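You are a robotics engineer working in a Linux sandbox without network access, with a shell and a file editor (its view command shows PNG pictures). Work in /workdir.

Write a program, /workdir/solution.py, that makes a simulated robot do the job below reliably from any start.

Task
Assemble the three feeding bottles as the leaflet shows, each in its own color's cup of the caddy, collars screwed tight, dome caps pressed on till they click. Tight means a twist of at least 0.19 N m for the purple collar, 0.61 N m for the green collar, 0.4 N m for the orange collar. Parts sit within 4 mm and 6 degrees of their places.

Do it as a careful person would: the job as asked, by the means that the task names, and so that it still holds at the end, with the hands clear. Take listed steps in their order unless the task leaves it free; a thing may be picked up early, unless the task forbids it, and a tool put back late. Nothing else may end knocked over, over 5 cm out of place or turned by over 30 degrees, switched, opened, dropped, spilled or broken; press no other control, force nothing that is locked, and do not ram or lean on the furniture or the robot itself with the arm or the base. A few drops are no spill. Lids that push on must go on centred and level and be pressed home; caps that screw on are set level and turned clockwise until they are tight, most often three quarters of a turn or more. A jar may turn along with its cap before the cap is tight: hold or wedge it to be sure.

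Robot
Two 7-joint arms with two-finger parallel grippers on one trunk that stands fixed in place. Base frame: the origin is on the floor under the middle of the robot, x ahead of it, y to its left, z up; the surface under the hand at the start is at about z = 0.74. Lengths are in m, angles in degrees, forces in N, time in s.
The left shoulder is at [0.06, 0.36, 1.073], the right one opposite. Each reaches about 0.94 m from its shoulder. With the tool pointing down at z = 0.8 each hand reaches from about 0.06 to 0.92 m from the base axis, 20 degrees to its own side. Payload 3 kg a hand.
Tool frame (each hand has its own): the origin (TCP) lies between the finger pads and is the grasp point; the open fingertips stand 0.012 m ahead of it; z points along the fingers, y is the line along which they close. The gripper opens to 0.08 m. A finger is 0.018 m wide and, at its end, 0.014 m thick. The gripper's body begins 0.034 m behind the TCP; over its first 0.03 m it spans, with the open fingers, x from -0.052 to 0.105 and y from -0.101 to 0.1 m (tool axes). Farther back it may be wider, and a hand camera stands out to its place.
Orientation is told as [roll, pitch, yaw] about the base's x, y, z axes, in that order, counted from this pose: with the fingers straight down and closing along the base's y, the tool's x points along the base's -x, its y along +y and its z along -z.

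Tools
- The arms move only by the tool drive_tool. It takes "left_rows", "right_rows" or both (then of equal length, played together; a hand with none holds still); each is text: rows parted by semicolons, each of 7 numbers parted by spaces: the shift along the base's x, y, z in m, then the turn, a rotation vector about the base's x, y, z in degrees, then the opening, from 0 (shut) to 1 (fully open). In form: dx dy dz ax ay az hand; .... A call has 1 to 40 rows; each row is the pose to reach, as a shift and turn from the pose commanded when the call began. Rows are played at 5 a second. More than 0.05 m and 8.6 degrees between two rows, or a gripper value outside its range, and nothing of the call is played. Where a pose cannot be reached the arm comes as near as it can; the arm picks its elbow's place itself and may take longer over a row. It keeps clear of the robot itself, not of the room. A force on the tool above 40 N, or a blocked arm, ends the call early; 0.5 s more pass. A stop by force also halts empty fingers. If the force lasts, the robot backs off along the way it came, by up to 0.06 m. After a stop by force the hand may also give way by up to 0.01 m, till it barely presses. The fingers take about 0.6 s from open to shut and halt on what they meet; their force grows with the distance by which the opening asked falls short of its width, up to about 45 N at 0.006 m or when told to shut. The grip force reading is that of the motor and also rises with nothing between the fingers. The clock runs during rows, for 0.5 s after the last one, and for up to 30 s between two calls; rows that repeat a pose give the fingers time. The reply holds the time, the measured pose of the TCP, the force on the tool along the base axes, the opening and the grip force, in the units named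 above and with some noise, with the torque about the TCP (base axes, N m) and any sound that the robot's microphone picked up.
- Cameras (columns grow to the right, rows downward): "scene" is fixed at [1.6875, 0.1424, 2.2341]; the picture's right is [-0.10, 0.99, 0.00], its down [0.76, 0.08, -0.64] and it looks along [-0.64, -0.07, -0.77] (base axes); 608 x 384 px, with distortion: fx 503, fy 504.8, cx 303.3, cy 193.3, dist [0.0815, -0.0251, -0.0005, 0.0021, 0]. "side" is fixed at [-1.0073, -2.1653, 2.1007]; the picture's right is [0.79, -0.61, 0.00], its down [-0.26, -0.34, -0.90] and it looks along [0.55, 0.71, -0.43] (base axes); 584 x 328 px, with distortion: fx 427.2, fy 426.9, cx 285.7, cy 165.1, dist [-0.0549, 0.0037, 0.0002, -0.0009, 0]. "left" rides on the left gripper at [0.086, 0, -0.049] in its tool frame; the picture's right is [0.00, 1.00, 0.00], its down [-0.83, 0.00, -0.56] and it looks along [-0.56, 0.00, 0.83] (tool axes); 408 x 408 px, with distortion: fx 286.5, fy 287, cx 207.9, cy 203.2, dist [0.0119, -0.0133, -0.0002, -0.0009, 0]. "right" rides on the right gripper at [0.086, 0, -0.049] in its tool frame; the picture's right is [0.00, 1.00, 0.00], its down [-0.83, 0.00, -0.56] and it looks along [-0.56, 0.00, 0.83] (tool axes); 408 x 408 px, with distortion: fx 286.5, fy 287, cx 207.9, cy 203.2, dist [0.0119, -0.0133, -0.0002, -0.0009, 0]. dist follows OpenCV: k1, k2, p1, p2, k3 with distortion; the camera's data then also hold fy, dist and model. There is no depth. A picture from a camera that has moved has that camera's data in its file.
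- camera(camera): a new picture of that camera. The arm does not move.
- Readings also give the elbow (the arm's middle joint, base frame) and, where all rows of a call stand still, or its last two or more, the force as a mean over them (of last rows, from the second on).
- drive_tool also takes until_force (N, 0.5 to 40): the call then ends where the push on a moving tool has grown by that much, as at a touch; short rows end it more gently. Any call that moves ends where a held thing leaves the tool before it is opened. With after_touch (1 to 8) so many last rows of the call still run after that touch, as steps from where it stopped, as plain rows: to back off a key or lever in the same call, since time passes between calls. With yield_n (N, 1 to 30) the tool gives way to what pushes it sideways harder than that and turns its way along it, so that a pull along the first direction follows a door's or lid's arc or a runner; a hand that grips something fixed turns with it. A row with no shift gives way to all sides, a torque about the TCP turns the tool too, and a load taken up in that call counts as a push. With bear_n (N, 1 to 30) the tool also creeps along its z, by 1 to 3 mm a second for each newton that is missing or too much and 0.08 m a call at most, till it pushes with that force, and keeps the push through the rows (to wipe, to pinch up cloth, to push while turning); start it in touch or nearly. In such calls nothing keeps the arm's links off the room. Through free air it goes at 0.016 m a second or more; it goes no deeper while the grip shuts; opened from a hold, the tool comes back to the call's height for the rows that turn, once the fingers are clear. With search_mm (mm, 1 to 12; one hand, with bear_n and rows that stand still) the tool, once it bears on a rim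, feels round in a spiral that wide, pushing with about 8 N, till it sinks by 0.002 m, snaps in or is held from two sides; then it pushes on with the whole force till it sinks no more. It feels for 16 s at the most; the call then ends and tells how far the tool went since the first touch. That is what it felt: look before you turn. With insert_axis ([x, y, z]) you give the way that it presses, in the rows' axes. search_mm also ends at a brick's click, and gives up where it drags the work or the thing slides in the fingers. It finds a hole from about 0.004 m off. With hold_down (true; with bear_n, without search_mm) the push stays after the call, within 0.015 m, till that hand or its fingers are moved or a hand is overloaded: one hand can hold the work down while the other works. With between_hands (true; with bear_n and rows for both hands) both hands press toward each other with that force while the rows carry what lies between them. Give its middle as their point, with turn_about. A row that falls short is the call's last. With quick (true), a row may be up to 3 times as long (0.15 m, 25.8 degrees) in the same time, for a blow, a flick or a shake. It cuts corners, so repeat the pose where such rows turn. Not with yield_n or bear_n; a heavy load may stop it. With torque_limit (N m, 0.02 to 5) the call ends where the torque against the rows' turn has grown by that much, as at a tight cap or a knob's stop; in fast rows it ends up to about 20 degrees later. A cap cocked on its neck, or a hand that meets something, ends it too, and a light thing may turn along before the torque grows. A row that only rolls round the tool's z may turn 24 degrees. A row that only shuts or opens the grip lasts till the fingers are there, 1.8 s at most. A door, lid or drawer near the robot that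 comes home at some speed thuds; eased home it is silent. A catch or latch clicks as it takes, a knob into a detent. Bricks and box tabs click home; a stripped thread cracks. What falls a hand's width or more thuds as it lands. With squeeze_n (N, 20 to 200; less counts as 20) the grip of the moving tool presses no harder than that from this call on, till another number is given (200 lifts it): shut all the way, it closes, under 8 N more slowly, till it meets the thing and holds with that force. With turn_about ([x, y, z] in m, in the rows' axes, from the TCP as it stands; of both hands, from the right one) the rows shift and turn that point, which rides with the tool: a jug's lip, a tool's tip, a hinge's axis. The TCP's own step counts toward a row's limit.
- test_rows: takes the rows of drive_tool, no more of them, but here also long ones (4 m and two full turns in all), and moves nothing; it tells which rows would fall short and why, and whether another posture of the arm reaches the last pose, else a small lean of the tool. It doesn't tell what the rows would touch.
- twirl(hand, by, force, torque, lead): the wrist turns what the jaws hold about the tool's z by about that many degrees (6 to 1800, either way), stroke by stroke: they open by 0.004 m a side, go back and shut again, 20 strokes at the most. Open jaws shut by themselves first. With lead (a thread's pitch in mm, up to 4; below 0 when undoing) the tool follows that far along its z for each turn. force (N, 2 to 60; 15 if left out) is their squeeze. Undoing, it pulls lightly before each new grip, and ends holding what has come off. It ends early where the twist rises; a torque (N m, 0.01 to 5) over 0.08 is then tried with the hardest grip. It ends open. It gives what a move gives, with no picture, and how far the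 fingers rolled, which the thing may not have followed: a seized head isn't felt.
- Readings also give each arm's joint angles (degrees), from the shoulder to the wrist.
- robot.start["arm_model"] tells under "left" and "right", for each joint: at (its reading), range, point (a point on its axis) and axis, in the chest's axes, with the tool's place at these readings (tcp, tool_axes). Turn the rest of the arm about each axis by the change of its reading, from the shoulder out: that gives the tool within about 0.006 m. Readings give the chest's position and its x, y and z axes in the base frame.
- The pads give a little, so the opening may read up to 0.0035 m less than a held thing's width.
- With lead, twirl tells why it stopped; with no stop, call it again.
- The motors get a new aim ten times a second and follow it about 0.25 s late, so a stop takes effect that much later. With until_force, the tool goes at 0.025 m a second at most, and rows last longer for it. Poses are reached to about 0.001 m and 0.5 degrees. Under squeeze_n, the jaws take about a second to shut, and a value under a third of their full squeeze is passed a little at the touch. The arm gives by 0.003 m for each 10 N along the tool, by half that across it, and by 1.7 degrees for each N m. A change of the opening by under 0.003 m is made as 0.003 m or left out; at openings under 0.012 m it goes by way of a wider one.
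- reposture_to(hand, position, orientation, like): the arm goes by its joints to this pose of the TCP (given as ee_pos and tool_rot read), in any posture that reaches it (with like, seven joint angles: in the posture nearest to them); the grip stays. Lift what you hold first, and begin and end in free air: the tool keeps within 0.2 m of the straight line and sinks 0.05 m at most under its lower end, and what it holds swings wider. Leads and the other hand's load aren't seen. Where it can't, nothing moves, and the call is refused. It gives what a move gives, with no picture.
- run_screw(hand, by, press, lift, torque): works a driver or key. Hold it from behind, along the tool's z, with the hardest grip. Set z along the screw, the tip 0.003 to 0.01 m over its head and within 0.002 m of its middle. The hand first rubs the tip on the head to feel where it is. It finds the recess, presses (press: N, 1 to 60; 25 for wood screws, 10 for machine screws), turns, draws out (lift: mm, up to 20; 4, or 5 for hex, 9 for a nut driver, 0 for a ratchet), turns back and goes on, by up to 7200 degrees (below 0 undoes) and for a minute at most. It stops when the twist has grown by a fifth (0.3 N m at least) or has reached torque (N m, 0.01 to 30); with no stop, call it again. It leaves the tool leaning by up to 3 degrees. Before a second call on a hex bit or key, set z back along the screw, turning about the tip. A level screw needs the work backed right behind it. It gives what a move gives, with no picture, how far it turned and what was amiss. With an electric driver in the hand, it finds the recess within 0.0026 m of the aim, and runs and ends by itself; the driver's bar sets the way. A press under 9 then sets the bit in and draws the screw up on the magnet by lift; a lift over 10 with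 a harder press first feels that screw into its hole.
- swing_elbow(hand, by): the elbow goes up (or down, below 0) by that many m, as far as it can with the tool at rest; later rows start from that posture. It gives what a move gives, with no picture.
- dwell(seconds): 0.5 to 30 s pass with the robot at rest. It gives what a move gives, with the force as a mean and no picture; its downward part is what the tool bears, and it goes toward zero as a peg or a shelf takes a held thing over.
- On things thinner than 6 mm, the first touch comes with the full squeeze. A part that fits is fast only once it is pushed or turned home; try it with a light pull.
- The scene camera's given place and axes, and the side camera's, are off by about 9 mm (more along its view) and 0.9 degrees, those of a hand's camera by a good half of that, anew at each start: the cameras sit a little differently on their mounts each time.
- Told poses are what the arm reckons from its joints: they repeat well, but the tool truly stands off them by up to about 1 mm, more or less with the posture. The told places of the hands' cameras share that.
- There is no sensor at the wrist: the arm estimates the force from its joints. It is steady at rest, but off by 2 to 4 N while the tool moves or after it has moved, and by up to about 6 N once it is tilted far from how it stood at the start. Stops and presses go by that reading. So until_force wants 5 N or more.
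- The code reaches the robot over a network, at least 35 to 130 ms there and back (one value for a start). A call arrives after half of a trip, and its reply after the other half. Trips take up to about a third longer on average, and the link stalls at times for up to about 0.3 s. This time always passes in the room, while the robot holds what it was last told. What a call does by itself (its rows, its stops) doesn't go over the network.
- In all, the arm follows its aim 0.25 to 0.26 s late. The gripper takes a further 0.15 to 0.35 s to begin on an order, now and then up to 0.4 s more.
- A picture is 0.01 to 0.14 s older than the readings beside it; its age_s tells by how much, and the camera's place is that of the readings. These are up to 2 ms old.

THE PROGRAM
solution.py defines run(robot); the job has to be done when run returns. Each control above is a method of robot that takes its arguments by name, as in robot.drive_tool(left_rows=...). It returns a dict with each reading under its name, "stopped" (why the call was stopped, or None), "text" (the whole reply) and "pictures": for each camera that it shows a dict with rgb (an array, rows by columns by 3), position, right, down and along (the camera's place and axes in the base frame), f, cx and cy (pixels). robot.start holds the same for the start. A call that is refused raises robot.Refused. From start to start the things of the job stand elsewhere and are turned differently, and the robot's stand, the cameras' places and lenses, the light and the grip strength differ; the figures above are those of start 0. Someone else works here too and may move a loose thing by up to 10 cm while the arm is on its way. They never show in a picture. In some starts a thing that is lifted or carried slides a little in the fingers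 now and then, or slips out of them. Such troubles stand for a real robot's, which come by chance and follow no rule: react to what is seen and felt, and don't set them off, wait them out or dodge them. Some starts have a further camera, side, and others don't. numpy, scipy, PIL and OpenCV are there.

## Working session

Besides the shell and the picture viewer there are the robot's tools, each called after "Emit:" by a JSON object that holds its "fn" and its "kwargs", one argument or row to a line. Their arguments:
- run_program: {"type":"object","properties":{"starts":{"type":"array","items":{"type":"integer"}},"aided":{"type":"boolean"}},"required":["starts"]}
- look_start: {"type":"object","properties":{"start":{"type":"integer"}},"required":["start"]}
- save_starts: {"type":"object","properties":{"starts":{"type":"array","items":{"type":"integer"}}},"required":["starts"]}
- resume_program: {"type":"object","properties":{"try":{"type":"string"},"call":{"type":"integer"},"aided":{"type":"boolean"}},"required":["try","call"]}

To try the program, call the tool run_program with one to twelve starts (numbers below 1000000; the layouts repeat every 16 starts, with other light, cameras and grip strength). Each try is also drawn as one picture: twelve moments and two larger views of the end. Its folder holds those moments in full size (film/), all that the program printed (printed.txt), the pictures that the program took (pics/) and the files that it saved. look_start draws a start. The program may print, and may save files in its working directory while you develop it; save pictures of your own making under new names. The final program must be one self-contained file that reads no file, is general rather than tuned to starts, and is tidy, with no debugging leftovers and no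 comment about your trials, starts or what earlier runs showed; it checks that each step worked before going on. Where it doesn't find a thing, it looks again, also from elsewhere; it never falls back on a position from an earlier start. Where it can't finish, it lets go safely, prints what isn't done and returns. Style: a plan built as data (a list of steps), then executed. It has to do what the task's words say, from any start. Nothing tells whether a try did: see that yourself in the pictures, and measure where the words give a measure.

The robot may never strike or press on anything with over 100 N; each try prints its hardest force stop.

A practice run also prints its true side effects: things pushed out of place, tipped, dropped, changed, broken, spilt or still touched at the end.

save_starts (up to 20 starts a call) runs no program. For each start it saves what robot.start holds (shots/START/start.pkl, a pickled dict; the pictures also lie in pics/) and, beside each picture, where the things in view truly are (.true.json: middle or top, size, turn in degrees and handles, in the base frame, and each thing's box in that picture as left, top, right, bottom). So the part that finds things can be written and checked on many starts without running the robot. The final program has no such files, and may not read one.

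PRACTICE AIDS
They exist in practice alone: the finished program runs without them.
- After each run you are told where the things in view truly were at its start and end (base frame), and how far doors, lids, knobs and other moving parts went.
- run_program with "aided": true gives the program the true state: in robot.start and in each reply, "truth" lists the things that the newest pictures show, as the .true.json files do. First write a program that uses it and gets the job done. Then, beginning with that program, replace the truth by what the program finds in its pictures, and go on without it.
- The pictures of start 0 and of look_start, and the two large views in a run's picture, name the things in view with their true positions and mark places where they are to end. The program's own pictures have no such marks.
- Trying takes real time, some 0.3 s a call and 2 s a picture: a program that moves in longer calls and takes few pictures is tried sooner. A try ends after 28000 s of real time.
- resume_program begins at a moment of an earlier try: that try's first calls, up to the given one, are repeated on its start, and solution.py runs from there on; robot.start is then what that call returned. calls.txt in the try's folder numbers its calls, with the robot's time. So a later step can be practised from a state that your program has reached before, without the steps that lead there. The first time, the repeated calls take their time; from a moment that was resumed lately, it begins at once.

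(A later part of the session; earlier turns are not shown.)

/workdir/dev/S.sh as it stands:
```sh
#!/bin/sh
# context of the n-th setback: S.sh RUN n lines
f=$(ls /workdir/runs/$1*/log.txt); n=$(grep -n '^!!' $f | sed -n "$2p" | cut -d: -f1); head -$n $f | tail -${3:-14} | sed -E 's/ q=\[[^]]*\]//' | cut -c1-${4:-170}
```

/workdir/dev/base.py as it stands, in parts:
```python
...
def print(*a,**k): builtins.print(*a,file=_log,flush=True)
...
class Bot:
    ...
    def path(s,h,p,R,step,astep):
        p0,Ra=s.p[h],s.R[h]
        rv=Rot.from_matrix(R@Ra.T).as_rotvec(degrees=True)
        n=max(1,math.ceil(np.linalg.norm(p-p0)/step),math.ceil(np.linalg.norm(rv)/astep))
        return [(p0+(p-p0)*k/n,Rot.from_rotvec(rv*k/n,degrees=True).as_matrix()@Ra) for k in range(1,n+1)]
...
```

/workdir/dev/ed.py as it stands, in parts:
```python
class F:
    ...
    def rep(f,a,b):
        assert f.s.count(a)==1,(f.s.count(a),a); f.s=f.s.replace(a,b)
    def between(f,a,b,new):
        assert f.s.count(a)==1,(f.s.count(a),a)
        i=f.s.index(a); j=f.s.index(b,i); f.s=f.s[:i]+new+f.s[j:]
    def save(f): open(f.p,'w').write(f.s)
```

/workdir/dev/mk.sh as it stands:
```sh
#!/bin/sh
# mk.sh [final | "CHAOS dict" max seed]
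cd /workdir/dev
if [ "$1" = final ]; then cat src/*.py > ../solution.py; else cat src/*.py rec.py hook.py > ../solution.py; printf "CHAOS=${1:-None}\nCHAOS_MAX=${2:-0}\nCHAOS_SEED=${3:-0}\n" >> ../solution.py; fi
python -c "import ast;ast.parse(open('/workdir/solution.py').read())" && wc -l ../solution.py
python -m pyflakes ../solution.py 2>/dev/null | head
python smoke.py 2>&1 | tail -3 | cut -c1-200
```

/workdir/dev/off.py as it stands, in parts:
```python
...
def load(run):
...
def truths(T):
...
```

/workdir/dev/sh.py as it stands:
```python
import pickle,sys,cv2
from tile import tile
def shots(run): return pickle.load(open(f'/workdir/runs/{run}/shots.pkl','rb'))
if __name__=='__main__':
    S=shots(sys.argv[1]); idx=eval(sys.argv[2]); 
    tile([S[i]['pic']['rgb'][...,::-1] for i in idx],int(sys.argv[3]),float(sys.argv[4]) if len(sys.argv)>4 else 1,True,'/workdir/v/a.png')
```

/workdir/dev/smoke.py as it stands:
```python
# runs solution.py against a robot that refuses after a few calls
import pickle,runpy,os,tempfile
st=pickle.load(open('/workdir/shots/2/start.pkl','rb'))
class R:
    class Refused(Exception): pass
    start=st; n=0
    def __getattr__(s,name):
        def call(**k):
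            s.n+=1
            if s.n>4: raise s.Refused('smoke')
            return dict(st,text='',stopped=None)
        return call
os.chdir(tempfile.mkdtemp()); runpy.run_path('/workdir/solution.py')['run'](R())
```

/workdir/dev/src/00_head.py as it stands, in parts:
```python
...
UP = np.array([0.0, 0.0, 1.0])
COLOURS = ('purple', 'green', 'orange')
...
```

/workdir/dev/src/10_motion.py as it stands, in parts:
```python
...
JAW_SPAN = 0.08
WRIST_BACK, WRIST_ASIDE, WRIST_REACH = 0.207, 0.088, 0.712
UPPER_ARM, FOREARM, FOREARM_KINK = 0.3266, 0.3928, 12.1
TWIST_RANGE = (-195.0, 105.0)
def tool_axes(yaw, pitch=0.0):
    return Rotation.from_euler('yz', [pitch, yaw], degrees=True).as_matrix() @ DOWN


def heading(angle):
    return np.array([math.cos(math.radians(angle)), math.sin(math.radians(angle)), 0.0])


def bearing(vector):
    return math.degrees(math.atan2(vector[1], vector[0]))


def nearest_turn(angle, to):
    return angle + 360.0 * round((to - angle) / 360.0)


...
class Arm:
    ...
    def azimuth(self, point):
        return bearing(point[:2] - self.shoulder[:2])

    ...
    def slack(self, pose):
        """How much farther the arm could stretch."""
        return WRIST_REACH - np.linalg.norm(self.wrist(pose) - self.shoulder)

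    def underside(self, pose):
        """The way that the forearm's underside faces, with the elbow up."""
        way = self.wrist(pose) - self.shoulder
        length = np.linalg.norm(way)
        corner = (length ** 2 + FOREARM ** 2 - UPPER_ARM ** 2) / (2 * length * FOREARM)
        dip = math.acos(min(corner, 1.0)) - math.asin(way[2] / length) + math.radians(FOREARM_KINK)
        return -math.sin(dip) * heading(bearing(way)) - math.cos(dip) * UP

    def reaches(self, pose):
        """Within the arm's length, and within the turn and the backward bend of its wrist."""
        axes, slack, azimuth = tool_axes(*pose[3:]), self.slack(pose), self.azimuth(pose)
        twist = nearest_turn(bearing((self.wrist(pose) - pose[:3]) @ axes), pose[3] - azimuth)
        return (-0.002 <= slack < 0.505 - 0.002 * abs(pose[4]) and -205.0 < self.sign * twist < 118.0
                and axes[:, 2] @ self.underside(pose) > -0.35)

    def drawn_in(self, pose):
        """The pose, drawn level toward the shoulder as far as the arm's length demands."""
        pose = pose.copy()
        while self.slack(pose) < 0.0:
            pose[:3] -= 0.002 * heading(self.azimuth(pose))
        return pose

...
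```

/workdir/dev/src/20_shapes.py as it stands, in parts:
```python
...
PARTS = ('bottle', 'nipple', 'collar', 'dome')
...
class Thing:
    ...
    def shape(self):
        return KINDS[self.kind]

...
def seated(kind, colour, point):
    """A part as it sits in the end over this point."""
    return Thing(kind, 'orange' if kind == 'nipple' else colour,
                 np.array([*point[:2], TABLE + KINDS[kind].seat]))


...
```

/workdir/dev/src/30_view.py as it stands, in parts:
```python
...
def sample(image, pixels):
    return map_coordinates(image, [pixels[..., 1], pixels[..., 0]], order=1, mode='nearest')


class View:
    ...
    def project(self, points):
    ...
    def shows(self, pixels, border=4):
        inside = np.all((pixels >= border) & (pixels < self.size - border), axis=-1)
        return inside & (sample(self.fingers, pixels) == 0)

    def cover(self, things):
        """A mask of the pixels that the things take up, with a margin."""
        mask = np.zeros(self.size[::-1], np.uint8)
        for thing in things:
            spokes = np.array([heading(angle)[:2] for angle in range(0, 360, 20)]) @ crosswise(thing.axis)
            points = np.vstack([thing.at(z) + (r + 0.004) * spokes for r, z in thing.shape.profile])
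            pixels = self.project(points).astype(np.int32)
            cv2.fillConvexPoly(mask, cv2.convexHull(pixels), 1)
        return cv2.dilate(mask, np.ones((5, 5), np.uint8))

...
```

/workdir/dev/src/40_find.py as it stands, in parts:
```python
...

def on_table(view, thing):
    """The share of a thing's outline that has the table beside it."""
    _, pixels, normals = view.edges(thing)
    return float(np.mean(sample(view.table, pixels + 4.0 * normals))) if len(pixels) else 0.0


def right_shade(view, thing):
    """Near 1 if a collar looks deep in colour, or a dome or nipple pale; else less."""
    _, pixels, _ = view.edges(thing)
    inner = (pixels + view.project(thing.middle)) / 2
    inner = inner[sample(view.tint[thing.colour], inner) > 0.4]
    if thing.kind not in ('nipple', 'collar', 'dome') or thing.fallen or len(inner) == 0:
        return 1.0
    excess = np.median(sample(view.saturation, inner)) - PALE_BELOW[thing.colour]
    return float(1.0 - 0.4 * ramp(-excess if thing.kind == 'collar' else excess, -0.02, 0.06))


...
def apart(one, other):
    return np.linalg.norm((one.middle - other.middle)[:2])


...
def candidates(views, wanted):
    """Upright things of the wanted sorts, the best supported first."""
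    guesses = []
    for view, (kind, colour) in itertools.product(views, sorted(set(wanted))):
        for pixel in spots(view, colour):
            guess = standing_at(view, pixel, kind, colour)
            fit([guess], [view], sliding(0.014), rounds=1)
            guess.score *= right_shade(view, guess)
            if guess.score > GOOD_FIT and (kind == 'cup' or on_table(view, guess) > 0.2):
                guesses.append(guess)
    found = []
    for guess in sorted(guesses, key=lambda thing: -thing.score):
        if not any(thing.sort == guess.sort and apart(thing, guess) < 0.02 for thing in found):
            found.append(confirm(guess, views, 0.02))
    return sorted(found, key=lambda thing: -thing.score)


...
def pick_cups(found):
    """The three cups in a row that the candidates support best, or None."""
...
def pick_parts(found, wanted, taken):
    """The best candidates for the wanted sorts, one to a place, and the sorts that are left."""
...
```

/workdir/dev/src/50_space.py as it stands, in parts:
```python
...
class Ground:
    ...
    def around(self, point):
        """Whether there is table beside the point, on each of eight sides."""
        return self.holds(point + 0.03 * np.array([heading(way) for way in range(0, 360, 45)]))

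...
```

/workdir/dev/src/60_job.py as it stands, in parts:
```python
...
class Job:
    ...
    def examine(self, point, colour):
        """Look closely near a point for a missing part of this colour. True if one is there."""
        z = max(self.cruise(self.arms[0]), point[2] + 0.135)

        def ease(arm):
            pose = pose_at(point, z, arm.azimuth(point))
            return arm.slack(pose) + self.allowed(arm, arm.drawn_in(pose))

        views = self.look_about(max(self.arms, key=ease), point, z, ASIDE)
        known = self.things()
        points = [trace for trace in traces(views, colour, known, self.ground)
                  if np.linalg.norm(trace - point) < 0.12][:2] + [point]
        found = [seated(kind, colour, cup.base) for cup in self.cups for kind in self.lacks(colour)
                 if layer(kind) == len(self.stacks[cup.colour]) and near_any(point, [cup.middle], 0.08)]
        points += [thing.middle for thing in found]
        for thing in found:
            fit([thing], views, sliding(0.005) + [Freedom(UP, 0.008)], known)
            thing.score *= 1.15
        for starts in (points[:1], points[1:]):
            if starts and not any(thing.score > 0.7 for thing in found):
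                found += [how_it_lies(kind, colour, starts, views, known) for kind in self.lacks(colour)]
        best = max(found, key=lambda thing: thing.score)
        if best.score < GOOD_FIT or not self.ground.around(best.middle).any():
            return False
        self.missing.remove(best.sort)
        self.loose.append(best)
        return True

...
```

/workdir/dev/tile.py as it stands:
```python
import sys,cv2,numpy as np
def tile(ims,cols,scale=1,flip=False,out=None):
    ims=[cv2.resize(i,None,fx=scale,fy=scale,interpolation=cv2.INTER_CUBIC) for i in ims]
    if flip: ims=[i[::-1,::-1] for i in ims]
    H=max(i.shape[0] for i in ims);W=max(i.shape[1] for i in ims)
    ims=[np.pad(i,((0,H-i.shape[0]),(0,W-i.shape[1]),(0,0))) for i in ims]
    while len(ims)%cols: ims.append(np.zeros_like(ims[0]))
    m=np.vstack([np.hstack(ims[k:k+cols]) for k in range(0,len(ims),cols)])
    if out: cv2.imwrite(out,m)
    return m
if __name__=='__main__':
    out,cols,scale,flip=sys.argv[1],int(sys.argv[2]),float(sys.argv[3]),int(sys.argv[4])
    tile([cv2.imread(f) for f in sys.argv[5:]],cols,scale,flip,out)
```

```bash
cd /workdir; f=runs/042_start202/log.txt; grep -A19 "  -- survey" $f | tail -18 | sed -E 's/ +/ /g; s/ lean=0.0//; s/ tilt=0//' | cut -c1-150 | grep -E "green|^ \[0\.[0-9]+, "; n=$(grep -n '^!!' $f | head -1 | cut -d: -f1); head -$n $f | grep -E "^(==|  --)" | tail -5 | cut -c1-150; echo; dev/S.sh 042_start204 1 9 190; n=$(grep -n '^!!' runs/042_start204/log.txt | sed -n 2p | cut -d: -f1); sed -n "$((n-4)),$((n+4))p" runs/042_start204/log.txt | cut -c1-200
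```

```text
 green cup [ 0.739 -0.0136 0.749 ] s=0.84 err=[-0. 0.4 0. ]
 green collar [0.7969 0.2383 0.74 ] s=0.89 err=[-1.1 0.3 -0.1]
 green bottle [ 0.9683 -0.6352 0.74 ] s=0.74 err=[ 408.3 -279.2 0. ]
 green dome [ 0.852 -0.2904 0.74 ] s=0.72 err=[0. 1.6 0.5]
 [0.6, 0.6, 1.1, 1.1, 1.1, 1.1, 1.1, 1.1, 0.87, 0.87, 0.87, 0.87, 0.88, 0.88, 0.88, 0.88, 1.09, 1.09, 1.09, 1.1, 1.1, 1.1, 1.09, 0.6]
  -- aim_point [0.7558 0.0687 0.749 ] purple cup [0.7558 0.0687 0.749 ] lean=0.0 s=0.92 err=[ 0.5 -0.7  0. ] tilt=0
  -- sits True 1v purple bottle [0.7547 0.0697 0.749 ] lean=0.0 s=0.92 err=[-0.3 -0.3  0. ] tilt=0
== seat bottle green
== shift green bottle
== shove green bottle

#559 [847] R 4r p=[0.3493, -0.3425, 0.8104] r=[-0.1, 0.2, 3.4] F=[1.2, 0.0, -1.4] Tz=0.07 w=0.0652 
#560 [848] R 4r p=[0.349, -0.3416, 0.811] r=[-0.1, 0.2, 3.4] F=[0.7, 0.7, -0.9] Tz=0.02 w=0.0652 
#561 pic 77 right
  -- sight True green dome [ 0.3488 -0.3421  0.74  ] lean=0.0 s=0.87 err=[ 0.8 -2.1  0.5] tilt=0
#562 [850] R 4r p=[0.3488, -0.3426, 0.8107] r=[-0.1, 0.2, 3.4] F=[0.8, 0.7, -0.9] Tz=0.05 w=0.0652 
#563 [851] R 4r p=[0.3485, -0.3419, 0.8109] r=[-0.1, 0.2, 3.4] F=[1.1, 0.7, -1.3] Tz=0.04 w=0.0652 
#564 [852] R 12r p=[0.3484, -0.342, 0.8075] r=[-0.1, 0.2, 3.4] F=[0.7, 0.2, -0.7] Tz=0.08 w=0.0652 {'until_force': 6.0}
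    >> right hand out of reach, approached as far as the arm can: row 2 (row 2: the arm would meet the robot's body; short by 0.004 m and 0.0 degrees)
!! setback in take out of reach
PRINT green dome clicked on: out of reach
== recover
#565 [853] R 4r p=[0.3484, -0.3418, 0.8093] r=[-0.1, 0.2, 3.4] F=[0.6, 0.5, -1.1] Tz=-0.06 w=0.0652 q=[86, -3, -90, 174, -26, 7, 18] 
    >> right hand out of reach, approached as far as the arm can: row 1 (row 1: joint 4 at its end (1 is at the shoulder); short by 0.039 m and 0.0 degrees)
!! setback in recover out of reach
PRINT recovering: out of reach
== recover
#566 [855] R 4r p=[0.3486, -0.3424, 0.9745] r=[0.3, 0.3, 3.4] F=[0.3, 1.1, -0.7] Tz=-0.2 w=0.0652 q=[43, -53, -45, 168, -39, 61, 30] 
#567 [857] R 1r p=[0.3482, -0.3417, 0.9744] r=[0.0, 0.6, 3.4] F=[0.1, -0.1, -0.3] Tz=-0.03 w=0.0652 q=[5, -41, -2, 171, -2, 51, 1] {'hand': 'right', 'by': 0.3}
```

```bash
cd /workdir; f=runs/042_start204/log.txt; grep -E "^(#5(5[2-9]|6[0-4]) |== take|!!)" $f | sed -E 's/ F=.*w=/ w=/' | awk '/#552 /{f=1} f' | head -13 | cut -c1-150; echo ...; n=$(grep -n '^!!' $f | sed -n 4p | cut -d: -f1); tail -n +$n $f | awk '/== take/{f=1} f' | grep -v "  -- " | sed -E 's/ F=.*w=/ w=/' | head -16 | cut -c1-150; cd dev; python sh.py 042_start202 "[3,5]" 2 0.9
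```

```text
#552 [833] R 2r p=[0.5719, -0.0519, 0.9388] r=[0.0, 0.6, 30.8] w=0.0652 q=[36, 18, -6, 115, 2, 48, -1] 
#553 pic 75 right
== take right green dome
#554 [834] R 1r p=[0.5719, -0.0522, 0.9439] r=[0.3, 1.1, 30.8] w=0.0652 q=[36, 18, -6, 115, 3, 49, -2] 
#555 [836] R 10r p=[0.3481, -0.3419, 0.943] r=[0.0, 0.1, 3.4] w=0.0652 q=[16, -37, -16, 173, -14, 44, 10] 
#556 pic 76 right
#557 [844] R 34r p=[0.3496, -0.3422, 0.8116] r=[-0.1, 0.2, 3.3] w=0.0652 q=[72, -3, -75, 174, -22, 8, 15] {'until_force': 10.0}
#558 [845] R 4r p=[0.3485, -0.3428, 0.8111] r=[-0.1, 0.2, 3.4] w=0.0652 q=[72, -3, -75, 174, -22, 8, 15] 
#559 [847] R 4r p=[0.3493, -0.3425, 0.8104] r=[-0.1, 0.2, 3.4] w=0.0652 q=[74, -2, -76, 174, -19, 7, 13] 
#560 [848] R 4r p=[0.349, -0.3416, 0.811] r=[-0.1, 0.2, 3.4] w=0.0652 q=[73, -2, -76, 174, -21, 7, 14] 
#561 pic 77 right
#562 [850] R 4r p=[0.3488, -0.3426, 0.8107] r=[-0.1, 0.2, 3.4] w=0.0652 q=[72, -3, -76, 174, -21, 7, 14] 
#563 [851] R 4r p=[0.3485, -0.3419, 0.8109] r=[-0.1, 0.2, 3.4] w=0.0652 q=[72, -3, -75, 174, -21, 7, 15] 
...
== take right green dome
#604 [916] R 1r p=[0.3508, -0.4992, 1.1001] r=[0.3, 0.5, -0.1] w=0.0652 q=[-6, -44, -16, 152, -12, 72, -14] {'hand': 'right', 'by': 0.3}
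    >> right hand out of reach, approached as far as the arm can: row 1
#605 [918] R 7r p=[0.3479, -0.3433, 0.944] r=[0.1, 0.5, -26.3] w=0.0652 q=[1, -36, 3, 173, 3, 43, 27] 
#606 pic 92 right
#607 [926] R 34r p=[0.3492, -0.3415, 0.811] r=[0.1, 0.5, -26.3] w=0.0652 q=[-66, -3, 76, 174, 22, 8, 14] {'until_force': 10.0}
#608 [928] R 4r p=[0.3479, -0.3415, 0.8109] r=[0.2, 0.5, -26.2] w=0.0652 q=[-65, -3, 76, 174, 24, 8, 14] 
#609 [930] R 4r p=[0.349, -0.3419, 0.8112] r=[0.2, 0.5, -26.3] w=0.0652 q=[-65, -3, 76, 174, 23, 8, 14] 
#610 pic 93 right
#611 [931] R 4r p=[0.349, -0.3419, 0.8112] r=[0.2, 0.5, -26.3] w=0.0652 q=[-65, -3, 76, 174, 23, 8, 14] 
#612 [934] R 12r p=[0.348, -0.3416, 0.7643] r=[0.2, 0.5, -26.3] w=0.0652 q=[-121, -20, 145, 162, 84, 12, -32] {'until_force': 6.0}
#613 [936] R 4r p=[0.3479, -0.3416, 0.7643] r=[0.2, 0.5, -26.3] w=0.0463 q=[-121, -20, 145, 162, 84, 12, -32] {'squeeze_n': 20}
== put_on right green
#614 [939] R 5r p=[0.3481, -0.3418, 0.9486] r=[0.0, 0.8, -26.3] w=0.0463 q=[-38, -50, 50, 170, 44, 58, -2] 
#615 [940] R 1r p=[0.3479, -0.3424, 0.9483] r=[-0.1, 0.8, -26.3] w=0.0463 q=[-7, -37, 13, 173, 11, 45, 22] {'hand': 'right', 'by': 0.3}
    >> right hand out of reach, approached as far as the arm can: row 1
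```

View /workdir/v/a.png

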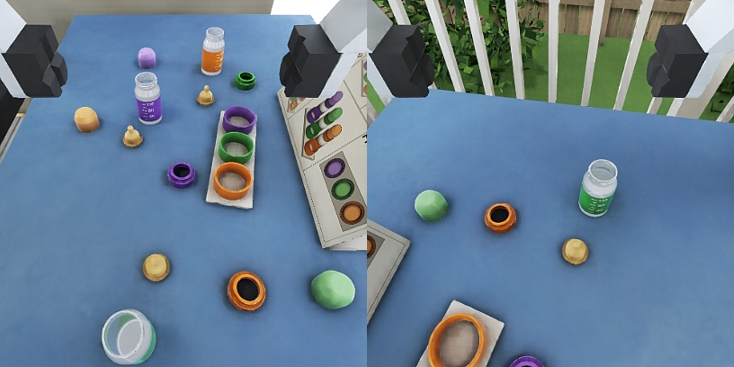

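```bash
cd /workdir/dev; cat > /tmp/e.py <<'EOF'
import sys; sys.path.insert(0,'/workdir/dev')
from ed import F
f=F('src/40_find.py')
f.between("def on_table(","def right_shade",'''def footing(views, thing):
    """The share of a ring round an upright thing's foot that some view shows as table."""
    ring = thing.base + (thing.shape.radius + 0.015) * compass(24)
    shown = [(view, view.project(ring)) for view in views]
    return np.mean(np.any([view.shows(pixels) & (sample(view.table, pixels) > 0.5)
                           for view, pixels in shown], axis=0))


''')
f.rep("on_table(view, guess) > 0.2","footing(views, guess) > 0.5")
f.save()
f=F('src/10_motion.py')
f.rep("def bearing(vector):","""def compass(count):
    return np.array([heading(360.0 * k / count) for k in range(count)])


def bearing(vector):""")
f.between("    def reaches(self","    def drawn_in",'''    def reaches(self, pose):
        """Within the arm's length, the elbow's bend, and the wrist's turn and backward bend."""
        axes, wrist = tool_axes(*pose[3:]), self.wrist(pose)
        twist = nearest_turn(bearing((wrist - pose[:3]) @ axes), pose[3] - self.azimuth(pose))
        return (self.slack(pose) > -0.002 and -205.0 < self.sign * twist < 118.0
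                and np.linalg.norm((wrist - self.shoulder)[:2]) > WRIST_NEAREST + 0.0015 * abs(pose[4])
                and axes[:, 2] @ self.underside(pose) > -0.35)

''')
f.rep("WRIST_BACK, WRIST_ASIDE, WRIST_REACH = 0.207, 0.088, 0.712\n","WRIST_BACK, WRIST_ASIDE = 0.207, 0.088          # where the wrist is, from the TCP\nWRIST_NEAREST, WRIST_REACH = 0.22, 0.712        # how far it may be from the shoulder\n")
f.save()
f=F('src/30_view.py')
f.rep("np.array([heading(angle)[:2] for angle in range(0, 360, 20)]) @ crosswise","compass(18)[:, :2] @ crosswise")
f.save()
f=F('src/50_space.py')
f.rep("0.03 * np.array([heading(way) for way in range(0, 360, 45)])","0.03 * compass(8)")
f.save()
f=F('src/60_job.py')
f.rep("or not self.ground.around(best.middle).any():","or self.ground.around(best.middle).sum() < 3:")
f.save()
EOF
python /tmp/e.py; ./mk.sh; cat > t8.py <<'EOF'
# survey on recorded runs: true against false candidates
from off import *
want=[seated(k,c,UP).sort for k in PARTS for c in COLOURS]
for r in sorted(glob.glob('/workdir/runs/'+sys.argv[1])):
    arms,V=load(r); V=V[:6]
    if not V or not V[0].truth: continue
    T=truths(list({(t['name'],round(t['centre'][0],2),round(t['centre'][1],2)):t for v in V for t in v.truth}.values()))
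    found=candidates(V,want+[('cup',c) for c in COLOURS]); cups=pick_cups(found); parts,miss=pick_parts(found,want,cups or [])
    ok=lambda t:any(x.sort==t.sort and apart(x,t)<0.025 for x in T)
    off=[t for t in found if t.kind!='cup' and all(apart(x,t)>0.04 for x in T)]
    marg=min([p.score-t.score for p in parts for t in found if t is not p and not ok(t) and (apart(t,p)<0.035 or t in off and t.sort==p.sort)]+[1])
    print(r[14:],'bad',[str(p) for p in parts if not ok(p)],miss,f'foot {min(footing(V,t) for t in T if t.kind!="cup"):.2f} smin {min(p.score for p in parts):.2f} margin {marg:.2f} off',[(str(t),round(t.score,2),round(footing(V,t),2)) for t in off[:2]],flush=True)
EOF
python t8.py '042_*' | sed 's/np.float64//g'
```

```text
2226 ../solution.py
Not done: everything. (2 setbacks)
042_start200 bad [] [] foot 1.00 smin 0.70 margin 0.14 off [('green bottle', 0.47, (0.54)), ('green bottle', 0.43, (0.54))]
042_start201 bad [] [] foot 0.79 smin 0.65 margin 0.00 off [('green bottle', 0.3, (0.79)), ('green bottle', 0.3, (0.58))]
042_start202 bad [] [] foot 1.00 smin 0.56 margin 0.15 off []
042_start203 bad [] [] foot 0.83 smin 0.70 margin 0.10 off []
042_start204 bad [] [] foot 0.88 smin 0.60 margin 0.13 off [('green collar', 0.44, (0.29)), ('green collar', 0.35, (0.46))]
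042_start205 bad [] [] foot 1.00 smin 0.70 margin 0.17 off []
042_start206 bad [] [] foot 0.79 smin 0.73 margin 0.18 off [('green bottle', 0.44, (0.67)), ('green bottle', 0.34, (0.54))]
042_start207 bad [] [] foot 0.88 smin 0.70 margin 0.19 off [('green bottle', 0.5, (0.46)), ('green bottle', 0.3, (0.54))]
042_start208 bad [] [] foot 0.96 smin 0.71 margin 0.19 off [('orange collar', 0.47, (0.96)), ('green collar', 0.35, (0.46))]
042_start209 bad [] [] foot 1.00 smin 0.72 margin 0.14 off [('green collar', 0.58, (0.38)), ('green bottle', 0.53, (0.79))]
042_start210 bad [] [] foot 1.00 smin 0.57 margin 0.02 off [('green bottle', 0.7, (0.42)), ('green dome', 0.59, (0.58))]
042_start211 bad [] [] foot 0.83 smin 0.72 margin 0.15 off [('nipple', 0.28, (0.88)), ('orange collar', 0.21, (0.67))]
```

```bash
cd /workdir; f=runs/042_start211/log.txt; grep -E "aim_point.*cup|take_stock|^== (seat|run_down|tighten|cap)|sits" $f | sed -E 's/ +/ /g; s/missing \[[^]]*\]//; s/lean=[0-9.]+//; s/tilt=0//' | cut -c1-110 | awk '/seat collar purple/{f=1} f' | head -14; grep -A42 "== run_down purple" $f | grep -E "^#[0-9]+ \[" | sed -E 's/ q=\[[^]]*\]//; s/^#[0-9]+ \[[0-9]+\] //' | cut -c1-110 | awk 'NR>4' | head -22
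```

```text
== seat collar purple
 -- sits True 1v purple collar [ 0.6763 -0.0889 0.8492]  s=0.64 err=[ 4.3 -0.9 -0.9] 
== run_down purple
 -- sits False 1v purple collar [ 0.6864 -0.0825 0.8504]  s=0.63 err=[4.4 1.5 6.3] 
 -- sits True 3v purple collar [ 0.6846 -0.0854 0.8437]  s=0.65 err=[ 2.6 -1.4 -0.4] 
== tighten purple
 -- aim_point [ 0.6832 -0.086 0.749 ] purple cup [ 0.6832 -0.086 0.749 ]  s=0.87 err=[ 2.7 -1.9 0. ] 
 -- sits True 1v purple collar [ 0.6826 -0.0858 0.8437]  s=0.70 err=[ 3.6 -0.8 -0.4] 
== seat collar green
 -- sits True 1v green collar [ 0.6905 -0.1707 0.8492]  s=0.63 err=[ 4.5 -0.7 -0.9] 
== run_down green
 -- sits True 1v green collar [ 0.6908 -0.1708 0.8437]  s=0.54 err=[ 2.8 -1.8 -0.4] 
== tighten green
 -- aim_point [ 0.6901 -0.1704 0.749 ] green cup [ 0.6901 -0.1704 0.749 ]  s=0.84 err=[ 2.1 -2.4 0. ] 
R 4r p=[0.6737, -0.09, 0.8667] r=[-0.1, 0.0, -156.5] F=[-1.5, 1.5, -1.1] Tz=0.0 w=0.0527 {'squeeze_n': 200}
R 2r p=[0.6739, -0.0898, 0.8666] r=[-0.1, -0.1, -156.5] F=[-2.4, 0.7, 5.0] Tz=0.0 w=0.0527 
R 2r p=[0.6742, -0.0897, 0.8664] r=[-0.1, -0.1, -156.4] F=[-3.0, 0.2, 8.7] Tz=0.02 w=0.0527 
R 2r p=[0.6746, -0.0896, 0.8663] r=[-0.1, 0.0, -156.4] F=[-4.3, 0.0, 14.3] Tz=-0.01 w=0.0527 
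R 11r p=[0.6743, -0.0893, 0.8652] r=[-0.2, -0.3, 38.5] F=[-2.6, 0.7, 13.5] Tz=-0.05 w=0.0527 
R 8r p=[0.675, -0.0887, 0.8645] r=[-0.3, -0.2, -66.1] F=[-1.9, 1.0, 13.2] Tz=-0.03 w=0.0527 
R 2r p=[0.6742, -0.0896, 0.8647] r=[-0.1, -0.1, -66.5] F=[-0.1, 2.0, 3.4] Tz=-0.02 w=0.0527 
R 4r p=[0.6739, -0.0901, 0.8642] r=[-0.1, -0.1, -66.5] F=[0.6, 1.0, 0.4] Tz=0.0 w=0.0567 
R 4r p=[0.6739, -0.0901, 0.8642] r=[-0.1, -0.1, -66.5] F=[0.5, 0.9, 0.4] Tz=0.0 w=0.0688 
R 3r p=[0.6737, -0.0891, 0.9178] r=[-0.1, -0.1, -66.5] F=[-0.7, 0.7, -0.8] Tz=-0.05 w=0.0688 
R 8r p=[0.6735, -0.0888, 0.9179] r=[-0.2, -0.2, 88.3] F=[0.9, 1.1, 0.7] Tz=-0.08 w=0.0688 
R 7r p=[0.6739, -0.0893, 0.9177] r=[0.1, -0.2, -156.2] F=[-0.8, -0.1, -0.5] Tz=0.07 w=0.0688 
R 2r p=[0.6754, -0.0885, 0.8862] r=[0.1, -0.2, -156.4] F=[0.2, 0.7, 0.0] Tz=0.07 w=0.0688 
R 4r p=[0.6763, -0.0903, 0.8656] r=[0.1, -0.2, -156.4] F=[-0.7, 0.8, 0.2] Tz=0.04 w=0.0688 
R 4r p=[0.6756, -0.0891, 0.8666] r=[0.1, -0.2, -156.4] F=[-1.2, 0.1, -0.9] Tz=-0.04 w=0.0688 
R 4r p=[0.6756, -0.0891, 0.8666] r=[0.1, -0.2, -156.4] F=[-1.1, 0.1, -0.8] Tz=-0.03 w=0.0527 {'squeeze_n': 200
R 2r p=[0.6758, -0.089, 0.8665] r=[0.1, -0.2, -156.4] F=[-1.7, -0.2, 2.9] Tz=-0.03 w=0.0527 
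R 2r p=[0.6763, -0.089, 0.8668] r=[0.1, -0.2, -156.4] F=[-2.4, -1.1, 6.5] Tz=-0.03 w=0.0527 
R 2r p=[0.6771, -0.0887, 0.8666] r=[0.0, -0.1, -156.4] F=[-3.5, -2.3, 11.6] Tz=-0.03 w=0.0527 
R 11r p=[0.6754, -0.0881, 0.8659] r=[0.2, -0.1, 38.6] F=[-5.8, -1.3, 13.9] Tz=0.07 w=0.0527 
R 8r p=[0.6756, -0.0879, 0.8654] r=[-0.2, -0.3, -66.1] F=[-3.9, -0.1, 12.1] Tz=0.12 w=0.0527 
R 2r p=[0.6753, -0.0889, 0.8655] r=[0.0, 0.0, -66.2] F=[-1.0, 1.2, 0.4] Tz=0.02 w=0.0527 
```

```bash
cd /workdir; ls; ls dev dev/src; wc -l dev/src/*.py; cat dev/mk.sh
```

```text
dev
pics
runs
shots
solution.py
start0
v
dev:
E.sh
L.sh
R.sh
S.sh
T.py
base.py
col.py
d1.py
d2.py
d3.py
e1.py
e10.py
e11.py
e12.py
e13.py
e14.py
e15.py
e2.py
e3.py
e4.py
e5.py
e6.py
e7.py
e8.py
e9.py
ed.py
hook.py
ik.py
lay.py
mk.sh
mont.py
mounts.pkl
mounts2.pkl
off.py
plan.py
rec.py
scores.py
sh.py
shape.py
shape2.py
smoke.py
src
src_029
src_035
src_039
t1.py
t2.py
t3.py
t4.py
t5.py
t6.py
t7.py
t8.py
tile.py

dev/src:
00_head.py
10_motion.py
20_shapes.py
30_view.py
40_find.py
50_space.py
60_job.py
70_plan.py
    30 dev/src/00_head.py
   233 dev/src/10_motion.py
   202 dev/src/20_shapes.py
   214 dev/src/30_view.py
   225 dev/src/40_find.py
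   153 dev/src/50_space.py
  1002 dev/src/60_job.py
    66 dev/src/70_plan.py
  2125 total
#!/bin/sh
# mk.sh [final | "CHAOS dict" max seed]
cd /workdir/dev
if [ "$1" = final ]; then cat src/*.py > ../solution.py; else cat src/*.py rec.py hook.py > ../solution.py; printf "CHAOS=${1:-None}\nCHAOS_MAX=${2:-0}\nCHAOS_SEED=${3:-0}\n" >> ../solution.py; fi
python -c "import ast;ast.parse(open('/workdir/solution.py').read())" && wc -l ../solution.py
python -m pyflakes ../solution.py 2>/dev/null | head
python smoke.py 2>&1 | tail -3 | cut -c1-200
```

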